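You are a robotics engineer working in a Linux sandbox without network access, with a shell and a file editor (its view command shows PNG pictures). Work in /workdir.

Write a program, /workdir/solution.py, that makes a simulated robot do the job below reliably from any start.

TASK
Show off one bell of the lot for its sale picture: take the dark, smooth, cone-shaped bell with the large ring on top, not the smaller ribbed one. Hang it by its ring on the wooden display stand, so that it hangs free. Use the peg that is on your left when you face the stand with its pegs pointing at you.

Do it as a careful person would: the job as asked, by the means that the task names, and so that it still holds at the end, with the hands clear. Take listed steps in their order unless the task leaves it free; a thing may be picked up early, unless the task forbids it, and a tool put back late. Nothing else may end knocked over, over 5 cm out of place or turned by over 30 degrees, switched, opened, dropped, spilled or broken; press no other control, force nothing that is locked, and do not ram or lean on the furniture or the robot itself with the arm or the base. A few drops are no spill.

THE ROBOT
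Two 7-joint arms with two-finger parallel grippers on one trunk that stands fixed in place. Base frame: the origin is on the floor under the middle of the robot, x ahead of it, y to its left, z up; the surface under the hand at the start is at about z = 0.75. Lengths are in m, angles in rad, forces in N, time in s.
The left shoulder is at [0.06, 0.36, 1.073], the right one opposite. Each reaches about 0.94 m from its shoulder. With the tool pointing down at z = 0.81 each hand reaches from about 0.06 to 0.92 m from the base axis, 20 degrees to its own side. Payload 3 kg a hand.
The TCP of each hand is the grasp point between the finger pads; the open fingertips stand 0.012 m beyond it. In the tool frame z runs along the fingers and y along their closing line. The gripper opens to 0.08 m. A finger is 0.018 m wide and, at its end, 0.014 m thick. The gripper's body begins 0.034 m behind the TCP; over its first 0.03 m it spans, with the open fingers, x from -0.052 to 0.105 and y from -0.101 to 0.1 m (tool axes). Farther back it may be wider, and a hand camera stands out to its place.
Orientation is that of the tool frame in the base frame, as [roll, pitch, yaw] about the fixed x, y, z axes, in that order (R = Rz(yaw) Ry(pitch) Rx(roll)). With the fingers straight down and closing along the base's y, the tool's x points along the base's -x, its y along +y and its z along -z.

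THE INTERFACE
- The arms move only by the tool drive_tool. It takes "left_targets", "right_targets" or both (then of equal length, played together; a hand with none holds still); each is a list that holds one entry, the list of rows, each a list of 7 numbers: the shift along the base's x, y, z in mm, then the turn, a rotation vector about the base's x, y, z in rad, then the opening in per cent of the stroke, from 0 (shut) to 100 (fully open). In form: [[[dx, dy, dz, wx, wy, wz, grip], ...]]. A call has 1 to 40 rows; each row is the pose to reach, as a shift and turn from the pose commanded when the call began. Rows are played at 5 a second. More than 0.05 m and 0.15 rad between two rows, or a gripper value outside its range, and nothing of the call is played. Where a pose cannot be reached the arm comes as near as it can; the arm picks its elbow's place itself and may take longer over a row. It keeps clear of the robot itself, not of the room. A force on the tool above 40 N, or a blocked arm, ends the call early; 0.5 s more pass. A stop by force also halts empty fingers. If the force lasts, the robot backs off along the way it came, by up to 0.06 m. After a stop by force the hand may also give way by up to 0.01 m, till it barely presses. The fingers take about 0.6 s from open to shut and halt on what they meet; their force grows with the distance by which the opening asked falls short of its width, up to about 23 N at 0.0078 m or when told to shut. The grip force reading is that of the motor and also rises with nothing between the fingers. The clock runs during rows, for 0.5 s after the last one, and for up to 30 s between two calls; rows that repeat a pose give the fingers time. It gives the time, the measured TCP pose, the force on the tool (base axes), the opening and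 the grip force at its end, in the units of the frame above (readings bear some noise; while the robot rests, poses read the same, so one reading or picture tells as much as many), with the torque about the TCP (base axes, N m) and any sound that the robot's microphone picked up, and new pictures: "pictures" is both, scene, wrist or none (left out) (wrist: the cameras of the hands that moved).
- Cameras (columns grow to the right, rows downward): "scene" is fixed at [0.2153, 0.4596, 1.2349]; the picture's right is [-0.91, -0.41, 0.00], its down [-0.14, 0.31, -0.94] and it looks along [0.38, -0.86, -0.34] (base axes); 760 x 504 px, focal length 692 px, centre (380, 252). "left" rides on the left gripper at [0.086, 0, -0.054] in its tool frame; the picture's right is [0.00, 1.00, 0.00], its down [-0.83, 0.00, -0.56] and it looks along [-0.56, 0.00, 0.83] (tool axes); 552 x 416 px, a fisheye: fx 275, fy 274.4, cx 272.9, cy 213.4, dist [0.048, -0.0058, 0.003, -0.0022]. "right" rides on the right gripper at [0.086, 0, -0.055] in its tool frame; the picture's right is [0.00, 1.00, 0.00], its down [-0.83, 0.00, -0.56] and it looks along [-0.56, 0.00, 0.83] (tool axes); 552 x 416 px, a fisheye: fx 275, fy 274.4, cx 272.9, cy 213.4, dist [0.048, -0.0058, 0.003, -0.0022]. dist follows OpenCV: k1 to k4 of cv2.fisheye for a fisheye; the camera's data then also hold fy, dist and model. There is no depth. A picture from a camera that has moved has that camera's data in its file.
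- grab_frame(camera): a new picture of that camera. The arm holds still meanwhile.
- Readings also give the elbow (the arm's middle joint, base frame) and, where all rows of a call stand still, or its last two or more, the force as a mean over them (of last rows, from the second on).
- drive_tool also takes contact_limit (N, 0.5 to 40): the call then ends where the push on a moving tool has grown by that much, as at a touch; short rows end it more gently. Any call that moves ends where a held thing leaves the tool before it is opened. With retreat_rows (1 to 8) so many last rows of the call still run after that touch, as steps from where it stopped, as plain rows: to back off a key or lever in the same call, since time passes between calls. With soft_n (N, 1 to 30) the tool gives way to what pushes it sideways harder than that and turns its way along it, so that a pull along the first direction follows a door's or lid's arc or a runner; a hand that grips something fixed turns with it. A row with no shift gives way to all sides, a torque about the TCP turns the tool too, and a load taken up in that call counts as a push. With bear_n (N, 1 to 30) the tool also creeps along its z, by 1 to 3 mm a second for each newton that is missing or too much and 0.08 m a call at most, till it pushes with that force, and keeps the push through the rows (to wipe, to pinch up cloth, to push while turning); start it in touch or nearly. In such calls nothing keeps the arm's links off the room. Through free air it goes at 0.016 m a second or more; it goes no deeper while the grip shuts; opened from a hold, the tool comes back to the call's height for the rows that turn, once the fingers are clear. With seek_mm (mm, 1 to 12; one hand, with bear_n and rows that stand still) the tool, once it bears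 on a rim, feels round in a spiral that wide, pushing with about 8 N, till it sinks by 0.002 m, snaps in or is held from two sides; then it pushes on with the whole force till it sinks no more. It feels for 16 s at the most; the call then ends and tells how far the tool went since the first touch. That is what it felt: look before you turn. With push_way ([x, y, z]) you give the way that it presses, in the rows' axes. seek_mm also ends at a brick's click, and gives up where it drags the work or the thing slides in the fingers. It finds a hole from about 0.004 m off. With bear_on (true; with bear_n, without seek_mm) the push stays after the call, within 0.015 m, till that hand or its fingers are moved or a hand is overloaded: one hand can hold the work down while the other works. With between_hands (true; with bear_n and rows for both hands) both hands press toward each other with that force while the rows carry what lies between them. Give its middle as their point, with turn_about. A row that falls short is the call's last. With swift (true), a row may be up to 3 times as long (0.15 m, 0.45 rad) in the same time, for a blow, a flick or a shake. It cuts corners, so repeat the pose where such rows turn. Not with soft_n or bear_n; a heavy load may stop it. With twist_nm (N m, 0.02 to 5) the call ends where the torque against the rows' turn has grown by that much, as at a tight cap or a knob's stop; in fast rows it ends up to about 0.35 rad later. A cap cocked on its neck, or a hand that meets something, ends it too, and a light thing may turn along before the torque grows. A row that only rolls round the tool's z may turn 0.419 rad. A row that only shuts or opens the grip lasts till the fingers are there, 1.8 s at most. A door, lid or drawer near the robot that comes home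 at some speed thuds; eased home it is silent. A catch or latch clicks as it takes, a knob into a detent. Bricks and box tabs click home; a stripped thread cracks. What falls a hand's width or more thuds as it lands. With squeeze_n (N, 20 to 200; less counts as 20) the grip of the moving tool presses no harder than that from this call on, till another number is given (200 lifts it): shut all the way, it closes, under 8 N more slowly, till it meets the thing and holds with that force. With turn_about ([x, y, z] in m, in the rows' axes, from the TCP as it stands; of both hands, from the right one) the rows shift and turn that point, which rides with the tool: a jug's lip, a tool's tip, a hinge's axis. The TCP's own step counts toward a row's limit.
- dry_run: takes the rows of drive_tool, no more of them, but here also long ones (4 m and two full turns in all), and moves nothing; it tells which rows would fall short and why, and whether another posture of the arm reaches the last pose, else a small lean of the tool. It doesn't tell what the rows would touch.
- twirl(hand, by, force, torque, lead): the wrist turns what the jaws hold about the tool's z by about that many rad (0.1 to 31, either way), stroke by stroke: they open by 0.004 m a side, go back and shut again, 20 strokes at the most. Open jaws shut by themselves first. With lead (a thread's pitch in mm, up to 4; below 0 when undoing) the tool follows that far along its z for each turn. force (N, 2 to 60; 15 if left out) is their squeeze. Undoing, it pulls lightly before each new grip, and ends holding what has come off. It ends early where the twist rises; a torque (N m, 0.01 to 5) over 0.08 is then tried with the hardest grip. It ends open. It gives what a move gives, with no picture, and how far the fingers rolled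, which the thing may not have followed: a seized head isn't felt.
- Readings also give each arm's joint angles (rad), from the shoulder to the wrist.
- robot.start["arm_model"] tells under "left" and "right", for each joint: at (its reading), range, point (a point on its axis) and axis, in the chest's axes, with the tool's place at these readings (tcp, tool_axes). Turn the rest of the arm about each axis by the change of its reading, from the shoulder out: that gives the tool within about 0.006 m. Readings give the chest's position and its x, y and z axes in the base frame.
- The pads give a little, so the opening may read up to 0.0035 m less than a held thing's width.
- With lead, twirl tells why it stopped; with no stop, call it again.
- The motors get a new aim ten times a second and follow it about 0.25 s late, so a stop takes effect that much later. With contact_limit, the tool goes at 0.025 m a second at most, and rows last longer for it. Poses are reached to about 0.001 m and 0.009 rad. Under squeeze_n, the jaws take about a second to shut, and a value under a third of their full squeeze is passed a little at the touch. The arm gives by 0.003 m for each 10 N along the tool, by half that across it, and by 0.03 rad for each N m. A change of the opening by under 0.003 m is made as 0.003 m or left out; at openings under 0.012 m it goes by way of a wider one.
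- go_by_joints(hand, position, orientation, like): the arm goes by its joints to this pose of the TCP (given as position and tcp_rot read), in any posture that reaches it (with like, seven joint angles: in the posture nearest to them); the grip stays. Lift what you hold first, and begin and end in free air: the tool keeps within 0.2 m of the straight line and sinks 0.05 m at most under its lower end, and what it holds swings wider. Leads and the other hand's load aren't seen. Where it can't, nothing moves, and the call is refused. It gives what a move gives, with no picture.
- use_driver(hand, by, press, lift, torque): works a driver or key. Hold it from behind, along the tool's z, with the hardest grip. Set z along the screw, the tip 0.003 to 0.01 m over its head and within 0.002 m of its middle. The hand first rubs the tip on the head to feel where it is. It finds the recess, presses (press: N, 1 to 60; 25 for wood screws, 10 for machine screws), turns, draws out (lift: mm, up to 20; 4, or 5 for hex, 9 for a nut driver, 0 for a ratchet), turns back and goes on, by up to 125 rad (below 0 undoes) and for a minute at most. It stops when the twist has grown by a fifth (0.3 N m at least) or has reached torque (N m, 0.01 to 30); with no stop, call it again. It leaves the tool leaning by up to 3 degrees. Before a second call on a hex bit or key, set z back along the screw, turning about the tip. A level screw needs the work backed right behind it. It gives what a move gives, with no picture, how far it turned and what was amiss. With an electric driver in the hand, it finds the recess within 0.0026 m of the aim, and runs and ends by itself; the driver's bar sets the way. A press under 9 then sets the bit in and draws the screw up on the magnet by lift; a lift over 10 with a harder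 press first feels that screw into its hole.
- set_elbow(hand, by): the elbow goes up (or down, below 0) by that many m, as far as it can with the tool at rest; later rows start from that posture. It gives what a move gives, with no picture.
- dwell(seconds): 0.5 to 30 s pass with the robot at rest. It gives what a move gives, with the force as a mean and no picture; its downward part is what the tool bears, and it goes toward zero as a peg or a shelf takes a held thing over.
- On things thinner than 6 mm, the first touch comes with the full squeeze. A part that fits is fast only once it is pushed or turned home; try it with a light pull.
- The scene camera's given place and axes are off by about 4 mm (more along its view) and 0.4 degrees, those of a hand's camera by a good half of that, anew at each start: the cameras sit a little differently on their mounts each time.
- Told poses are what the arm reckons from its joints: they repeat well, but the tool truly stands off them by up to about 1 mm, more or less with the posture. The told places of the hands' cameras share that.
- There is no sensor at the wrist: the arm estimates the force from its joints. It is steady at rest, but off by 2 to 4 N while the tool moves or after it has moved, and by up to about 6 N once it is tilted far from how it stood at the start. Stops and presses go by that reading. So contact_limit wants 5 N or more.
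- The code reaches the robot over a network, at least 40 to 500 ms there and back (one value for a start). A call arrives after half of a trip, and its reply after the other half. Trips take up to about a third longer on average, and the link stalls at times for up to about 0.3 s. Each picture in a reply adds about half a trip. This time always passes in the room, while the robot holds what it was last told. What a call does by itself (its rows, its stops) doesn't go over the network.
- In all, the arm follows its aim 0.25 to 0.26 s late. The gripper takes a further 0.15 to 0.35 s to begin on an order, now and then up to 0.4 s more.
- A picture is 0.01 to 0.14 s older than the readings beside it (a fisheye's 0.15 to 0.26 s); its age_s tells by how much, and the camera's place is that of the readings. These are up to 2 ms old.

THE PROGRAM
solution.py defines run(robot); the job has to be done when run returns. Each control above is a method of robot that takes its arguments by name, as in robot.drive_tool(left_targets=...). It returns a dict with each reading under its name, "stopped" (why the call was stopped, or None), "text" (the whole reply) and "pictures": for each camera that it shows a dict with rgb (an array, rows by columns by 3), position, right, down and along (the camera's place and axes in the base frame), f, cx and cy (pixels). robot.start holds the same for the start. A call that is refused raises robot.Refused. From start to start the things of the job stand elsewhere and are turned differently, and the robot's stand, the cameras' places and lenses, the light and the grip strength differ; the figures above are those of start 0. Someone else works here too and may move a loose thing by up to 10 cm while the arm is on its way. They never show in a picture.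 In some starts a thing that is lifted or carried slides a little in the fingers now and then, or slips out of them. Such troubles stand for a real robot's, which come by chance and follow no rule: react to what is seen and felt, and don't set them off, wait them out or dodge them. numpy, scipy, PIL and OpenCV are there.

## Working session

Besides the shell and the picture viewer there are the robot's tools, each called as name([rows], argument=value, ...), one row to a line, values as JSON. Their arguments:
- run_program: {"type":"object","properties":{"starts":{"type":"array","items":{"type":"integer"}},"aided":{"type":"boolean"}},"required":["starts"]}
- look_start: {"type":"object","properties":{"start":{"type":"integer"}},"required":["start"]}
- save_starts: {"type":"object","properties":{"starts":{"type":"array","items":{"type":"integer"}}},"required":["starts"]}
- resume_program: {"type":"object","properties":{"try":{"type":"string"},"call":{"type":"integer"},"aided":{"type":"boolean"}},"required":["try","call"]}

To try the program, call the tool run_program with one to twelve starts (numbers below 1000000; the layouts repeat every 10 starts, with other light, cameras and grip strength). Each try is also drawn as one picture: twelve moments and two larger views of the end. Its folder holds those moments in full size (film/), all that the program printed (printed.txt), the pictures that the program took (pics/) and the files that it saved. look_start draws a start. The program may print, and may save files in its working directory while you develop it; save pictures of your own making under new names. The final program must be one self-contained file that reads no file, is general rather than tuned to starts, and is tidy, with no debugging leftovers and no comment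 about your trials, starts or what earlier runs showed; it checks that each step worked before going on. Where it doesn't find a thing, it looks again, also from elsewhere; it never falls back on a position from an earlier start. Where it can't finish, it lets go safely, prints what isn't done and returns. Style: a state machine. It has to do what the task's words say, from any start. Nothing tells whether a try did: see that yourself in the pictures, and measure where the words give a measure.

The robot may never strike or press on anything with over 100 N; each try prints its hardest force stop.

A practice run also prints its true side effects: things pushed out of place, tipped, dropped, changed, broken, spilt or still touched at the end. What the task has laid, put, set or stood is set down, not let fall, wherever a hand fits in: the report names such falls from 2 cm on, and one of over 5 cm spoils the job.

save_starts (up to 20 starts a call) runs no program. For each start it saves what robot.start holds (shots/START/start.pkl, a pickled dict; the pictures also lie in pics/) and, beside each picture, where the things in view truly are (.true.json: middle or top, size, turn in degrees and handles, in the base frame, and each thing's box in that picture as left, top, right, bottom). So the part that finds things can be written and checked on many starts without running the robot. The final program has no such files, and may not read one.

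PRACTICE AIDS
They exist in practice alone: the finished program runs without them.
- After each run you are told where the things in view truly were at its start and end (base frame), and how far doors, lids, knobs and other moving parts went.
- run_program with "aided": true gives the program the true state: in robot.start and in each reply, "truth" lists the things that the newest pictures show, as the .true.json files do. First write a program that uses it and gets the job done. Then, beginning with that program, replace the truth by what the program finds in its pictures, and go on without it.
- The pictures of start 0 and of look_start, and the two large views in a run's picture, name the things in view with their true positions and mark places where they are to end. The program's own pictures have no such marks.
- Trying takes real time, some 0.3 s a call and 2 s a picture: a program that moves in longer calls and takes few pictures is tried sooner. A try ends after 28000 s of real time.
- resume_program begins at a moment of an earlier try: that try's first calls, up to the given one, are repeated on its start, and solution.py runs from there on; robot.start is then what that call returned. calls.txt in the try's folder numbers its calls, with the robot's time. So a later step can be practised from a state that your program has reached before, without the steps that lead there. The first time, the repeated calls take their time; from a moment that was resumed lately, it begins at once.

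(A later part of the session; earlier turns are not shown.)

View /tmp/a.png

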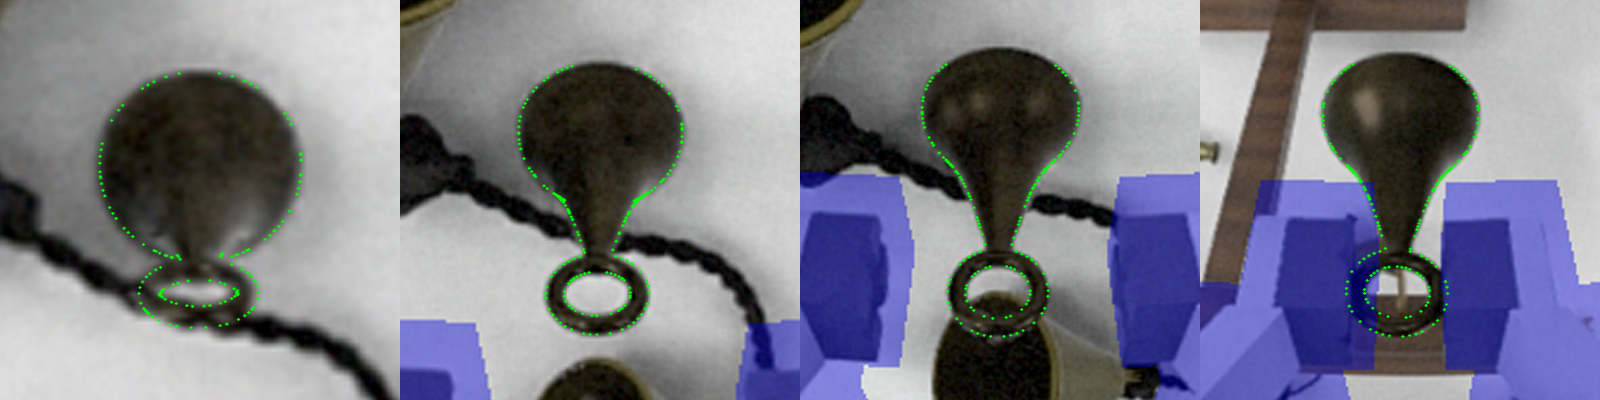

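```bash
cd /workdir && ls -la . parts dev && cat parts/10_head.py parts/20_shapes.py
```

```text
.:
total 48
drwxr-xr-x  8 agent agent 4096 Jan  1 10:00 .
drwxr-xr-x 22 root  root  4096 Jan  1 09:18 ..
drwxr-xr-x  2 agent agent 4096 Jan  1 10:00 dev
drwxr-xr-x  2 agent agent 4096 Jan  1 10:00 parts
drwxr-xr-x  2 agent agent 4096 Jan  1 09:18 pics
drwxr-xr-x 24 agent agent 4096 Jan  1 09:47 runs
drwxr-xr-x 22 agent agent 4096 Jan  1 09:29 shots
-rw-r--r--  1 agent agent 5052 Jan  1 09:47 solution.py
drwxr-xr-x  3 agent agent 4096 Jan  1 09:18 start0
-rw-r--r--  1 agent agent  854 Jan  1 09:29 tools_truth.py

dev:
total 44
drwxr-xr-x 2 agent agent 4096 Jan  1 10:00 .
drwxr-xr-x 8 agent agent 4096 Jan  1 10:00 ..
-rw-r--r-- 1 agent agent 1783 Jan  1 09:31 base.py
-rw-r--r-- 1 agent agent 2189 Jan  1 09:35 cam.py
-rw-r--r-- 1 agent agent 4507 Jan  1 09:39 exp_hang.py
-rw-r--r-- 1 agent agent 5052 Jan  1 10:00 exp_slip.py
-rw-r--r-- 1 agent agent  891 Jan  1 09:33 mont.py
-rw-r--r-- 1 agent agent  599 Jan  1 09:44 summ.py
-rw-r--r-- 1 agent agent 1646 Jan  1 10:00 util.py

parts:
total 28
drwxr-xr-x 2 agent agent 4096 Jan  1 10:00 .
drwxr-xr-x 8 agent agent 4096 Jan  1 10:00 ..
-rw-r--r-- 1 agent agent 2693 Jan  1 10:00 10_head.py
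-rw-r--r-- 1 agent agent 7284 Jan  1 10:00 20_shapes.py
-rw-r--r-- 1 agent agent 8163 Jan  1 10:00 30_view.py
"""Hang the ring-top bell by its ring on the left peg of the display stand.

The hand cameras fit outline models of the bell and the stand, and carve a
height map of everything else. The ring is pinched edge to edge, which leaves
its hole free, and is threaded onto the peg. A bell that lies on its side is
first taken by its rim and stood up. Lengths are in m, angles in rad.
"""
import itertools
import math
from collections import namedtuple

import cv2
import numpy as np
from scipy import ndimage
from scipy.interpolate import PchipInterpolator
from scipy.spatial.transform import Rotation

TABLE_Z = 0.75
WORK_LO = np.array([0.16, -0.80])     # the part of the table that is mapped
WORK_HI = np.array([1.06, 0.80])
X, Y, Z = np.eye(3)


# ---------------------------------------------------------------- geometry

def unit(v):
    return v / (np.linalg.norm(v, axis=-1, keepdims=True) + 1e-12)


def turn(vector):
    """The rotation matrix of a rotation vector."""
    return cv2.Rodrigues(np.asarray(vector, float))[0]


def turn_vector(matrix):
    return Rotation.from_matrix(matrix).as_rotvec()


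def angle_between(a, b):
    return math.acos(float(np.clip(unit(a) @ unit(b), -1, 1)))


class Pose:
    """A rigid placement: origin p, and axes in the columns of R."""

    def __init__(self, p=(0, 0, 0), R=np.eye(3)):
        self.p = np.array(p, float)
        self.R = np.array(R, float)

    def __matmul__(self, other):
        return Pose(self.apply(other.p), self.R @ other.R)

    def apply(self, points):
        return points @ self.R.T + self.p

    def local(self, points):
        return (points - self.p) @ self.R

    def inverse(self):
        return Pose(-self.p @ self.R, self.R.T)

    def shifted(self, shift):
        return Pose(self.p + shift, self.R)

    def turned(self, vector, about):
        R = turn(vector)
        return Pose(about + R @ (self.p - about), R @ self.R)


def rays_hit_boxes(eye, rays, boxes):
    """Which rays from eye pass through any of the boxes (low and high corner)."""
    inverse = 1 / np.where(np.abs(rays) < 1e-9, 1e-9, rays)
    hit = np.zeros(rays.shape[:-1], bool)
    for low, high in boxes:
        a, b = (low - eye) * inverse, (high - eye) * inverse
        leave = np.maximum(a, b).min(-1)
        hit |= (np.minimum(a, b).max(-1) < leave) & (leave > 0)
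    return hit


def distance_to_boxes(points, boxes):
    """Signed distance from each point to the nearest box."""
    best = np.full(points.shape[:-1], np.inf)
    for low, high in boxes:
        d = np.maximum(low - points, points - high)
        best = np.minimum(best, np.linalg.norm(np.maximum(d, 0), axis=-1) + np.minimum(d.max(-1), 0))
    return best


# ------------------------------------------------------------------ shapes

class Shape:
    """A solid given by surface samples with normals, of which outlines are taken."""

    def outline(self, eye, gap):
        """Points, outward normals and part numbers of the outline seen from eye.

        A point counts only where the background shows at gap outside it.
        """
        sight = unit(self.points - eye)
        slant = (sight * self.normals).sum(1)
        index = np.flatnonzero(np.abs(slant) < self.slack)
        index = index[np.argsort(np.abs(slant[index]))]
        index = index[np.unique(self.cells[index], return_index=True)[1]]
        points = self.points[index]
        normals = unit(self.normals[index] - slant[index, None] * sight[index])
        clear = ~self.blocks(eye, points + gap * normals)
        return points[clear], normals[clear], self.parts[index][clear]

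    def set_surface(self, patches, spacing):
        """patches: (points, normals, slack) for each part, in the order of their numbers."""
        self.points = np.vstack([p[0].reshape(-1, 3) for p in patches])
        self.normals = np.vstack([p[1].reshape(-1, 3) for p in patches])
        self.parts = np.concatenate([np.full(p[0].size // 3, k) for k, p in enumerate(patches)])
        self.slack = np.array([p[2] for p in patches])[self.parts]
        keys = np.c_[np.floor(self.points / spacing), np.round(self.normals * 0.8), self.parts]
        self.cells = np.unique(keys.astype(int), axis=0, return_inverse=True)[1].ravel()


class Bell(Shape):
    """Origin in the middle of the mouth, z toward the ring, x through the ring's hole."""

    CONE, RING, HOLE = range(3)
    HEIGHTS = np.array([0, 0.5, 1.5, 3, 6, 9, 12, 16, 20, 25, 29, 33]) / 1000
    RADII = np.array([13.6, 14.2, 14.5, 14.4, 13.2, 11.2, 9.2, 7.0, 5.3, 3.7, 2.6, 1.6]) / 1000
    RING_MIDDLE = np.array([0, 0, 0.0396])
    RING_RADIUS = 0.0060
    WIRE_RADIUS = 0.0013
    RIM_MIDDLE = np.array([0, 0, 0.002])
    BODY_MIDDLE = np.array([0, 0, 0.009])
    LYING_TILT = math.radians(107)

    def __init__(self):
        profile = PchipInterpolator(self.HEIGHTS, self.RADII)
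        z = np.r_[np.linspace(0, 0.004, 16, endpoint=False), np.linspace(0.004, self.HEIGHTS[-1], 44)]
        lip = np.linspace(-1.5, -math.atan(profile(0, 1)), 12, endpoint=False)
        rise = np.r_[lip, -np.arctan(profile(z, 1))][:, None, None]
        z = np.r_[np.zeros_like(lip), z][:, None, None]
        a = np.linspace(0, 2 * math.pi, 96, endpoint=False)[:, None]
        out = np.cos(a) * X + np.sin(a) * Y
        patches = [(profile(z) * out + z * Z, np.cos(rise) * out + np.sin(rise) * Z, 0.04)]
        out = np.cos(a[::2]) * Y + np.sin(a[::2]) * Z
        half = np.linspace(-1.45, 1.45, 13)[:, None, None]
        for side in (1, -1):
            normals = side * np.cos(half) * out + np.sin(half) * X
            patches.append((self.RING_MIDDLE + self.RING_RADIUS * out + self.WIRE_RADIUS * normals, normals, 0.13))
        self.set_surface(patches, 0.0016)

    def distance(self, points):
        """Approximate signed distance to the bell."""
        x, y, z = np.moveaxis(points, -1, 0)
        side = 0.9 * (np.hypot(x, y) - np.interp(z, self.HEIGHTS, self.RADII))
        cone = np.maximum(side, np.maximum(-z, z - self.HEIGHTS[-1]))
        ring = np.hypot(np.hypot(y, z - self.RING_MIDDLE[2]) - self.RING_RADIUS, x) - self.WIRE_RADIUS
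        return np.minimum(cone, ring)

    def blocks(self, eye, targets):
        """Which lines of sight from eye through the targets meet the bell."""
        rays = unit(targets - eye)
        steps = (rays @ (0.02 * Z - eye))[:, None] + np.arange(-0.028, 0.0281, 0.0014)
        return (self.distance(eye + steps[..., None] * rays[:, None]) < 0).any(1)

    def upright(self, xy, yaw, floor=TABLE_Z):
        return Pose([xy[0], xy[1], floor], turn(yaw * Z))

    def lying(self, xy, heading, floor=TABLE_Z, roll=0.0):
        """On its side with its body over xy and its ring toward heading."""
        R = turn(heading * Z) @ turn(self.LYING_TILT * Y) @ turn(roll * Z)
        middle = (R @ self.BODY_MIDDLE)[:2]
        return Pose([xy[0] - middle[0], xy[1] - middle[1], floor - (self.points @ R[2]).min()], R)


class Stand(Shape):
    """Origin under the middle of the base, x along the bar; the pegs point along -y."""

    BASE, POST, BAR = range(3)
    BOXES = np.array([[[-0.080, -0.050, 0.000], [0.080, 0.050, 0.014]],
                      [[-0.008, 0.023, 0.014], [0.008, 0.037, 0.178]],
                      [[-0.080, 0.023, 0.178], [0.080, 0.037, 0.198]]])
    BEVEL = 0.0015
    # Who faces the pegs looks along +y, and so has -x on the left.
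    PEG_ROOT = np.array([-0.050, 0.0230, 0.1872])
    PEG_TIP = np.array([-0.050, -0.0263, 0.1922])
    PEG_RADIUS = 0.0011
    PEG_BOXES = np.array([[[x - 0.002, -0.027, 0.185], [x + 0.002, 0.023, 0.194]] for x in (-0.05, 0.05)])

    def __init__(self):
        patches = []
        arc = np.linspace(0, math.pi / 2, 9)[:, None, None]
        for low, high in self.BOXES:
            middle, half = (low + high) / 2, (high - low) / 2 - self.BEVEL
            points, normals = [], []
            for k, si, sj in itertools.product(range(3), (-1, 1), (-1, 1)):
                along, a, b = np.roll(np.eye(3), -k, axis=0)
                steps = np.linspace(-1, 1, int(half[k] / 0.002) + 2)[:, None] * (half[k] - 0.001)
                normal = np.cos(arc) * si * a + np.sin(arc) * sj * b + 0 * steps
                points.append(middle + half * (si * a + sj * b) + steps * along + self.BEVEL * normal)
                normals.append(normal)
            patches.append((np.concatenate(points, 1), np.concatenate(normals, 1), 0.1))
        self.set_surface(patches, 0.004)

    def blocks(self, eye, targets):
        return rays_hit_boxes(eye, targets - eye, self.BOXES + [[0.0005], [-0.0005]])

    def peg_point(self, depth):
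        """The point of the left peg's axis at that depth from its tip toward the bar."""
        return self.PEG_TIP + np.multiply.outer(depth, unit(self.PEG_ROOT - self.PEG_TIP))


BELL = Bell()
STAND = Stand()


def finger_boxes(width):
    """Both fingers as boxes in the tool frame."""
    boxes = []
    for half_x, inner, outer, low, high in ((0.009, 0.0, 0.015, -0.008, 0.012),
                                            (0.010, 0.006, 0.021, -0.020, -0.008),
                                            (0.011, 0.002, 0.027, -0.034, -0.020)):
        for side in (-1, 1):
            y = sorted([side * (width / 2 + inner), side * (width / 2 + outer)])
            boxes.append([[-half_x, y[0], low], [half_x, y[1], high]])
    return np.array(boxes)


PALM_BOXES = np.array([[[-0.018, -0.101, -0.056], [0.018, 0.101, -0.034]],
                       [[-0.027, -0.103, -0.102], [0.027, 0.103, -0.056]]])
FITTING_BOXES = np.array([[[-0.052, -0.017, -0.092], [-0.027, 0.017, -0.049]],     # box on the back
                          [[0.027, -0.007, -0.092], [0.072, 0.007, -0.064]],       # camera strut
                          [[0.072, -0.014, -0.082], [0.109, 0.014, -0.044]],       # camera
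                          [[-0.045, -0.045, -0.160], [0.045, 0.045, -0.102]],      # flange
                          [[0.000, -0.030, -0.140], [0.065, 0.030, -0.102]]])
```

```bash
cd /workdir && cat parts/30_view.py && cat dev/util.py dev/base.py dev/exp_hang.py dev/mont.py tools_truth.py
```

```text
# ---------------------------------------------------------------- pictures

class View:
    """A picture with its camera.

    mount is the camera's correction (shift and turn in its own axes); all
    views of one camera share it. tool and width tell where the fingers are.
    """

    def __init__(self, picture, mount, tool=None, width=0.0):
        u, _, vt = np.linalg.svd(np.array([picture["right"], picture["down"], picture["along"]], float).T)
        self.told = Pose(picture["position"], u @ vt)
        self.mount, self.tool, self.width = mount, tool, width
        self.focal = np.array([picture["f"], picture.get("fy", picture["f"])], float)
        self.middle = np.array([picture["cx"], picture["cy"]], float)
        self.dist = np.array(picture["dist"], float) if picture.get("model") == "fisheye" else None
        rgb = picture["rgb"].astype(np.float32)
        self.size = np.array(rgb.shape[1::-1])
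        self.usable = self.usable_pixels()
        self.rgb = rgb / self.table_white(rgb)
        self.grey = self.rgb @ np.float32([0.5, 0.35, 0.15])
        red, green, blue = np.moveaxis(cv2.GaussianBlur(self.rgb, (0, 0), 0.9), -1, 0)
        light = (red + green + blue) / 3
        redness = (red - green) / (light + 0.05)
        self.wood = ramp(redness, 0.05, 0.13) * ramp(light, 0.70, 0.55) * ramp(green - blue, 0.14, 0.08)
        self.dark = ramp(self.grey, 0.55, 0.25) * (1 - 0.8 * ramp(red - green, 0.03, 0.07))
        self.brass = np.minimum(red, green * 1.15) - blue

    @property
    def camera(self):
        return self.told @ Pose(self.mount[:3], turn(self.mount[3:]))

    def project(self, points):
        q = self.camera.local(points)
        side = np.hypot(q[..., 0], q[..., 1]) + 1e-12
        angle = np.minimum(np.arctan2(side, q[..., 2]), 1.45)
        if self.dist is None:
            radius = np.tan(angle)
        else:
            radius = angle * np.polyval(np.r_[self.dist[::-1], 1], angle * angle)
        return q[..., :2] * (radius / side)[..., None] * self.focal + self.middle

    def sample(self, image, pixels, outside=0.0):
        """Interpolated values of image at the pixels."""
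        return ndimage.map_coordinates(image, [pixels[..., 1], pixels[..., 0]], order=1, cval=outside,
                                       output=np.float32)

    def lookup(self, image, pixels):
        """Values of image at the nearest pixels; the picture's rim stands for all beyond it."""
        index = np.clip(pixels + 0.5, 0, self.size - 1).astype(np.int32)
        return image[index[..., 1], index[..., 0]]

    def usable_pixels(self):
        """Pixels that show the room, not the lens's dark corners or the hand itself."""
        columns, rows = self.size
        mask = np.zeros((rows, columns), np.uint8)
        mask[2:-2, 2:-2] = 1
        if self.tool is None:
            return mask > 0
        u, v = np.meshgrid(np.arange(columns), np.arange(rows))
        mask[np.hypot((u - self.middle[0]) / self.focal[0], (v - self.middle[1]) / self.focal[1]) > 1.08] = 0
        room = mask.copy()
        for box in finger_boxes(self.width):
            corners = np.array(list(itertools.product(*box.T)))
            cv2.fillConvexPoly(mask, cv2.convexHull(self.project(self.tool.apply(corners)).astype(np.int32)), 0)
        brim = np.array([[-0.017, y, -0.034] for y in np.linspace(-0.11, 0.11, 23)])
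        brim = self.project(self.tool.apply(brim))
        below = [[brim[-1, 0], 2 * rows], [brim[0, 0], 2 * rows]]
        cv2.fillPoly(mask, [np.vstack([brim, below]).astype(np.int32)], 0)
        return (cv2.erode(mask, np.ones((7, 7), np.uint8)) & room) > 0

    def table_white(self, rgb):
        """The colour of the white table in this picture."""
        pixels = rgb[::3, ::3][self.usable[::3, ::3]]
        light = pixels.min(1)
        low, high = np.percentile(light, [60, 90])
        return np.maximum(np.median(pixels[(light >= low) & (light <= high)], axis=0), 20)


def ramp(value, zero, one):
    return np.clip((value - zero) / (one - zero), 0, 1)


# ----------------------------------------------------------- outline fitting

Edges = namedtuple("Edges", "points normals scale offset strength parts")
Fit = namedtuple("Fit", "pose support seen")


def find_edges(view, shape, pose, reach, hidden=None):
    """Seek the step from dark to lighter across the shape's outline, within reach pixels."""
    eye = view.camera.p
    pixel = np.linalg.norm(pose.p - eye) / view.focal[0]
    points, normals, parts = shape.outline(pose.local(eye), max(0.0008, 1.2 * pixel))
    points, normals = pose.apply(points), normals @ pose.R.T
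    keep = view.lookup(view.usable, view.project(points))
    if hidden is not None:
        keep &= ~hidden(view, points)
    points, normals, parts = points[keep], normals[keep], parts[keep]
    scale = view.focal[0] / np.linalg.norm(points - eye, axis=1)
    start = view.project(points)
    across = view.project(points + normals / scale[:, None]) - start
    steps = np.arange(-reach - 1.5, reach + 1.6, 0.5)
    line = view.sample(view.grey, start[:, None] + steps[:, None] * across[:, None], 0.5)
    rise, inside, steps = line[:, 4:] - line[:, :-4], line[:, :-4], steps[2:-2]
    contrast = rise / (inside + 0.15)
    peak = (rise[:, 1:-1] >= rise[:, 2:]) & (rise[:, 1:-1] > rise[:, :-2])
    merit = peak * np.minimum(contrast[:, 1:-1], 1.0) * np.exp(-0.5 * (steps[1:-1] / reach) ** 2)
    rows, best = np.arange(len(points)), merit.argmax(1) + 1
    before, top, after = rise[rows, best - 1], rise[rows, best], rise[rows, best + 1]
    offset = steps[best] + 0.25 * np.clip((after - before) / (2 * top - before - after + 1e-6), -1, 1)
    strength = ramp(contrast[rows, best], 0.08, 0.30) * (merit.max(1, initial=0) > 0)
    return Edges(points, normals, scale, offset, strength, parts)


def fit_pose(shape, pose, views, spread, reaches, hidden=None, calibrate=False):
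    """Move a shape's pose onto its outline in the views.

    spread holds how far the pose is trusted: three shifts and three turns
    along the base's axes. With calibrate, the views' shared camera mount is
    corrected too. The result tells, for each part of the shape, the share of
    the visible outline that lies on an edge and the number of points seen.
    """
    start, mount, swell = pose, views[0].mount, 0.0
    mount_spread = np.array([0.003] * 3 + [0.005] * 3) if calibrate else np.full(6, 1e-9)
    trust = 1 / np.r_[spread, mount_spread, 0.2] ** 2
    for reach in reaches:
        rows, offsets, weights = [], [], []
        for view in views:
            e, camera = find_edges(view, shape, pose, reach, hidden), view.camera
            rows.append(np.c_[e.normals, np.cross(e.points - pose.p, e.normals), -e.normals @ camera.R,
                              -np.cross(e.points - camera.p, e.normals) @ camera.R, 1 / e.scale]
                        * e.scale[:, None])
            offsets.append(e.offset - swell)
            weights.append(e.strength)
        rows, offsets, weights = np.vstack(rows), np.concatenate(offsets), np.concatenate(weights)
        drift = np.r_[pose.p - start.p, turn_vector(pose.R @ start.R.T), mount * calibrate, swell]
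        step = np.zeros(13)
        for softness in (max(0.6, reach / 2), max(0.5, reach / 4), max(0.4, reach / 5)):
            w = weights / (1 + ((offsets - rows @ step) / softness) ** 2) / (2 * softness) ** 2
            step = np.linalg.solve(rows.T @ (rows * w[:, None]) + np.diag(trust),
                                   rows.T @ (w * offsets) - trust * drift)
        pose = Pose(pose.p + step[:3], turn(step[3:6]) @ pose.R)
        swell += step[12]
        if calibrate:
            mount += step[6:12]
    return judge(shape, pose, views, hidden)


def judge(shape, pose, views, hidden=None):
    on_edge, seen = np.zeros(3), np.zeros(3)
    for view in views:
        e = find_edges(view, shape, pose, 2.5, hidden)
        allowed = np.maximum(1.0, 0.0007 * e.scale)
        on_edge += np.bincount(e.parts, e.strength * ramp(np.abs(e.offset) / allowed, 1.5, 0.8), 3)
        seen += np.bincount(e.parts, minlength=3)
    return Fit(pose, on_edge / np.maximum(seen, 1), seen)


import sys,json,glob,re,os
sys.path.insert(0,'/workdir/dev'); 
import numpy as np, cv2
from mont import mont
def load(*parts):
    g={'__name__':'sol'}
    for f in sorted(glob.glob('/workdir/parts/*.py')):
        if not parts or os.path.basename(f)[:2] in parts: exec(compile(open(f).read(),f,'exec'),g)
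    return g
def loadpic(path):
    path=re.sub(r'\.(png|json)$','',path)
    d=json.load(open(path+'.json')); d['rgb']=cv2.imread(path+'.png')[:,:,::-1].copy(); return d
def mkview(g,path,mount=None,width=0.08):
    d=loadpic(path); mount=np.zeros(6) if mount is None else mount
    if 'scene' in path: return g['View'](d,mount)
    A=np.array([d['right'],d['down'],d['along']]).T
    s=0.563;c=0.8264
    At=np.array([[0,1,0],[-c,0,-s],[-s,0,c]]).T
    R=A@At.T; u,_,vt=np.linalg.svd(R); R=u@vt
    tool=g['Pose'](np.array(d['position'])-R@[0.086,0,-0.054],R)
    return g['View'](d,mount,tool,width)
def draw(g,v,items,centre=None,r=None,size=400,gamma=0.7):
    """items: (shape,pose)"""
    pts=[]
    for sh,po in items:
        p,n,pa=sh.outline(po.local(v.camera.p),0.0008); pts.append(v.project(po.apply(p)))
    if centre is None:
        a=np.vstack(pts); centre=(a.min(0)+a.max(0))/2; r=r or max(a.max(0)-a.min(0))/2*1.4+4
    k=size/2/r; M=np.array([[k,0,size/2-k*centre[0]],[0,k,size/2-k*centre[1]]])
    im=(np.clip(v.rgb[:,:,::-1]*.85,0,1)**gamma*255).astype(np.uint8); im[~v.usable]=im[~v.usable]*.6+np.array([90,0,0])
    im=cv2.warpAffine(im,M,(size,size),flags=cv2.INTER_CUBIC)
    for P in pts:
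        for u in P@M[:,:2].T+M[:,2]: cv2.circle(im,(int(u[0]*16),int(u[1]*16)),14,(0,255,0),-1,cv2.LINE_AA,4)
    return im
import numpy as np, cv2, math, time, pickle
from scipy.spatial.transform import Rotation as Rot

def Rz(a): return Rot.from_euler('z',a).as_matrix()
def Ry(a): return Rot.from_euler('y',a).as_matrix()
def Rx(a): return Rot.from_euler('x',a).as_matrix()
DOWN=np.diag([-1.,1,-1])
CAM_T=np.array([0.086,0,-0.054])
class Bot:
    def __init__(s,robot):
        s.r=robot; s.last=dict(robot.start); s.grip={'left':100,'right':100}
    def upd(s,rep):
        s.last.update(rep); return rep
    def pose(s,h):
        return np.array(s.last[h+'_position']),Rot.from_euler('xyz',s.last[h+'_tcp_rot']).as_matrix()
    def move(s,h,p,R=None,grip=None,step=0.04,ang=0.13,hold=1,rv=None,**kw):
        p0,R0=s.pose(h)
        if R is None: R=R0
        if grip is not None: s.grip[h]=grip
        d=np.array(p)-p0; w=Rot.from_matrix(R@R0.T).as_rotvec() if rv is None else rv
        n=max(1,int(math.ceil(max(np.linalg.norm(d)/step,np.linalg.norm(w)/ang))))
        if n+hold>40:
            s.move(h,p0+d/2,Rot.from_rotvec(w/2).as_matrix()@R0,step=step,ang=ang,hold=0)
            return s.move(h,p,R,step=step,ang=ang,hold=hold,**kw)
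        rows=[[*(d*1000*min(1,k/n)),*(w*min(1,k/n)),s.grip[h]] for k in range(1,n+1+hold)]
        rows=[[float(x) for x in r] for r in rows]
        rep=s.upd(s.r.drive_tool(**{h+'_targets':[rows]},**kw))
        p1,R1=s.pose(h)
        print('move',h,np.round(p,4),'err',np.round((p1-p)*1000,1),round(np.linalg.norm(Rot.from_matrix(R1@R.T).as_rotvec()),3),rep['stopped'],'q',np.round(rep[h+'_joint angles'],2),'w',rep[h+'_grip_width'],rep[h+'_grip_force'],'F',rep[h+'_force'])
        return rep
    def shot(s,c):
        rep=s.r.grab_frame(camera=c); return rep
def tr(robot,name):
    for t in robot.start['truth']:
        if t['name']==name: return t
import numpy as np, cv2, math, time, pickle
from scipy.spatial.transform import Rotation as Rot

import builtins
def print(*a):
    with open('log.txt','a') as f: builtins.print(*a,file=f)
def Rz(a): return Rot.from_euler('z',a).as_matrix()
def Ry(a): return Rot.from_euler('y',a).as_matrix()
def Rx(a): return Rot.from_euler('x',a).as_matrix()
DOWN=np.diag([-1.,1,-1])
CAM_T=np.array([0.086,0,-0.054])
class Bot:
    def __init__(s,robot):
        s.r=robot; s.last=dict(robot.start); s.grip={'left':100,'right':100}
    def upd(s,rep):
        s.last.update(rep); return rep
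    def pose(s,h):
        return np.array(s.last[h+'_position']),Rot.from_euler('xyz',s.last[h+'_tcp_rot']).as_matrix()
    def move(s,h,p,R=None,grip=None,step=0.04,ang=0.13,hold=1,rv=None,**kw):
        p0,R0=s.pose(h)
        if R is None: R=R0
        if grip is not None: s.grip[h]=grip
        d=np.array(p)-p0; w=Rot.from_matrix(R@R0.T).as_rotvec() if rv is None else rv
        n=max(1,int(math.ceil(max(np.linalg.norm(d)/step,np.linalg.norm(w)/ang))))
        if n+hold>40:
            s.move(h,p0+d/2,Rot.from_rotvec(w/2).as_matrix()@R0,step=step,ang=ang,hold=0)
            return s.move(h,p,R,step=step,ang=ang,hold=hold,**kw)
        rows=[[*(d*1000*min(1,k/n)),*(w*min(1,k/n)),s.grip[h]] for k in range(1,n+1+hold)]
        rows=[[float(x) for x in r] for r in rows]
        rep=s.upd(s.r.drive_tool(**{h+'_targets':[rows]},**kw))
        p1,R1=s.pose(h)
        print('move',h,np.round(p,4),'err',np.round((p1-p)*1000,1),round(np.linalg.norm(Rot.from_matrix(R1@R.T).as_rotvec()),3),rep['stopped'],'q',np.round(rep[h+'_joint angles'],2),'w',rep[h+'_grip_width'],rep[h+'_grip_force'],'F',rep[h+'_force'])
        return rep
    def shot(s,c):
        rep=s.r.grab_frame(camera=c); return rep
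def tr(robot,name):
    for t in robot.start['truth']:
        if t['name']==name: return t
def wrap(a,p=2*math.pi): return (a+p/2)%p-p/2
def run(robot):
    b=Bot(robot)
    T={t['name']:t for t in robot.start['truth']}
    def look(h,tag=''):
        r=b.shot(h)
        seen=False
        for t in r['truth']:
            T[t['name']]=t
            if t['name']=='ring top bell': seen=True
        t=T['ring top bell']; p,R=b.pose(hand)
        print('   look',h,tag,'t',b.last['time_s'],'bell',seen,t['centre'],t['yaw'],t.get('tilt'),'rel',np.round((np.array(t['centre'])-p)@R*1000,1),'peg',T['left peg of the display stand']['top'])
    c=np.array(T['ring top bell']['centre'])
    hand=h='left' if c[1]>0 else 'right'; o='right' if h=='left' else 'left'
    b.move(o,[0.36,-0.45 if o=='right' else .45,1.12],DOWN)
    b.move(h,[c[0],c[1],1.05],DOWN); look(h)
    for z in [0.90,0.85,0.82,0.805,0.7925]:
        for k in range(3):
            t=T['ring top bell']; c=np.array(t['centre']); a=wrap(math.radians(t['yaw']-90),math.pi)
            b.move(h,[c[0],c[1],z],Rz(a)@DOWN,grip=45,step=0.02); look(h)
            if np.linalg.norm(np.array(T['ring top bell']['centre'])-c)<.003: break
            b.move(h,[c[0],c[1],0.86])
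    p,R=b.pose(h)
    r=b.move(h,p,R,grip=0,hold=6); look(h,'closed'); look('scene')
    b.move(h,p+[0,0,.03],R,step=0.01); look(h,'lift')
    b.move(h,[p[0],p[1],1.02],R,step=0.03); look(h,'high')
    if b.last[h+'_grip_width']<.004:
        b.move(h,[p[0],p[1],1.02],R,grip=100,hold=8); look(h,'lost'); look('scene'); return
    pg=T['left peg of the display stand']; yaw=math.radians(pg['yaw']); v=np.array([-math.sin(yaw),math.cos(yaw),0])
    a=wrap(yaw+math.pi/2,math.pi)
    mid=np.array(pg['top']); R=Rz(a)@DOWN
    q=mid-0.05*v; b.move(h,[q[0],q[1],1.02],R); look(h,'over')
    if b.last[h+'_grip_width']<.004:
        b.move(h,[q[0],q[1],1.02],R,grip=100,hold=8); look(h,'lost'); look('scene'); return
    pg=T['left peg of the display stand']; mid=np.array(pg['top'])
    t=T['ring top bell']; p,_=b.pose(h); off=np.array(t['centre'])+[0,0,0.0158]-p
    print('off',off)
    def at(dv,dz=0): 
        q=mid+dv*v; q[2]=0.94-dv*0.097+dz; return q-off
    b.move(h,at(-.05,.03),R); look(h)
    b.move(h,at(-.045),R,step=.01); look(h,'front')
    b.move(h,at(-.028),R,step=.005); look(h,'tip')
    b.move(h,at(-.012),R,step=.004); look(h,'on')
    b.move(h,at(0),R,step=.004); look(h,'mid'); look('scene')
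    b.move(h,at(0,-.003),R,step=.002); look(h,'down')
    b.move(h,at(0,-.003),R,grip=28,hold=4); look(h,'open')
    b.move(h,at(0,-.003),R,grip=50,hold=4); look(h,'open2')
    b.move(h,at(0,.04),R,step=.01); look(h,'up')
    b.move(h,at(0,.10),R); look(h,'up'); look('scene')
import sys,cv2,numpy as np,os
def mont(files,out,cols=3,scale=1.0,gamma=0.8,crop=None):
    ims=[]
    for f in files:
        i=cv2.imread(f) if isinstance(f,str) else f
        if crop: i=i[crop[1]:crop[3],crop[0]:crop[2]]
        i=(255*(i/255.)**gamma).astype(np.uint8)
        i=cv2.resize(i,None,fx=scale,fy=scale,interpolation=cv2.INTER_CUBIC if scale>1 else cv2.INTER_AREA)
        if isinstance(f,str): cv2.putText(i,os.path.basename(f)[:-4],(5,18),0,0.55,(0,0,255),1)
        ims.append(i)
    H=max(i.shape[0] for i in ims); W=max(i.shape[1] for i in ims)
    ims=[cv2.copyMakeBorder(i,0,H-i.shape[0],0,W-i.shape[1],0) for i in ims]
    while len(ims)%cols: ims.append(np.zeros_like(ims[0]))
    cv2.imwrite(out,np.vstack([np.hstack(ims[k:k+cols]) for k in range(0,len(ims),cols)]))
if __name__=='__main__':
    mont(sys.argv[3:],'/tmp/a.png',int(sys.argv[1]),float(sys.argv[2]))
import json,pickle,glob,numpy as np
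def truth(s):
    T={}
    for c in ['scene','left','right']:
        for t in json.load(open(f'shots/{s}/pics/000_{c}.true.json'))['things']:
            T.setdefault(t['name'],t)
    return T
def start(s): return pickle.load(open(f'shots/{s}/start.pkl','rb'))
if __name__=='__main__':
    for s in range(20):
        T=truth(s); d=start(s)
        print(s,'L',d['left_position'],'R',d['right_position'],'chest',d['chest position'])
        for n in ['ring top bell','ribbed bell','display stand','left peg of the display stand','totem pole bell','mini cow bell']:
            if n in T:
                t=T[n]; print('   ',n,t.get('centre',t.get('top')),t['size'],t['yaw'],t.get('foot_top_z'))
        print('    scene',d['pictures']['scene']['position'],d['pictures']['scene']['along'],d['pictures']['scene']['f'])
```

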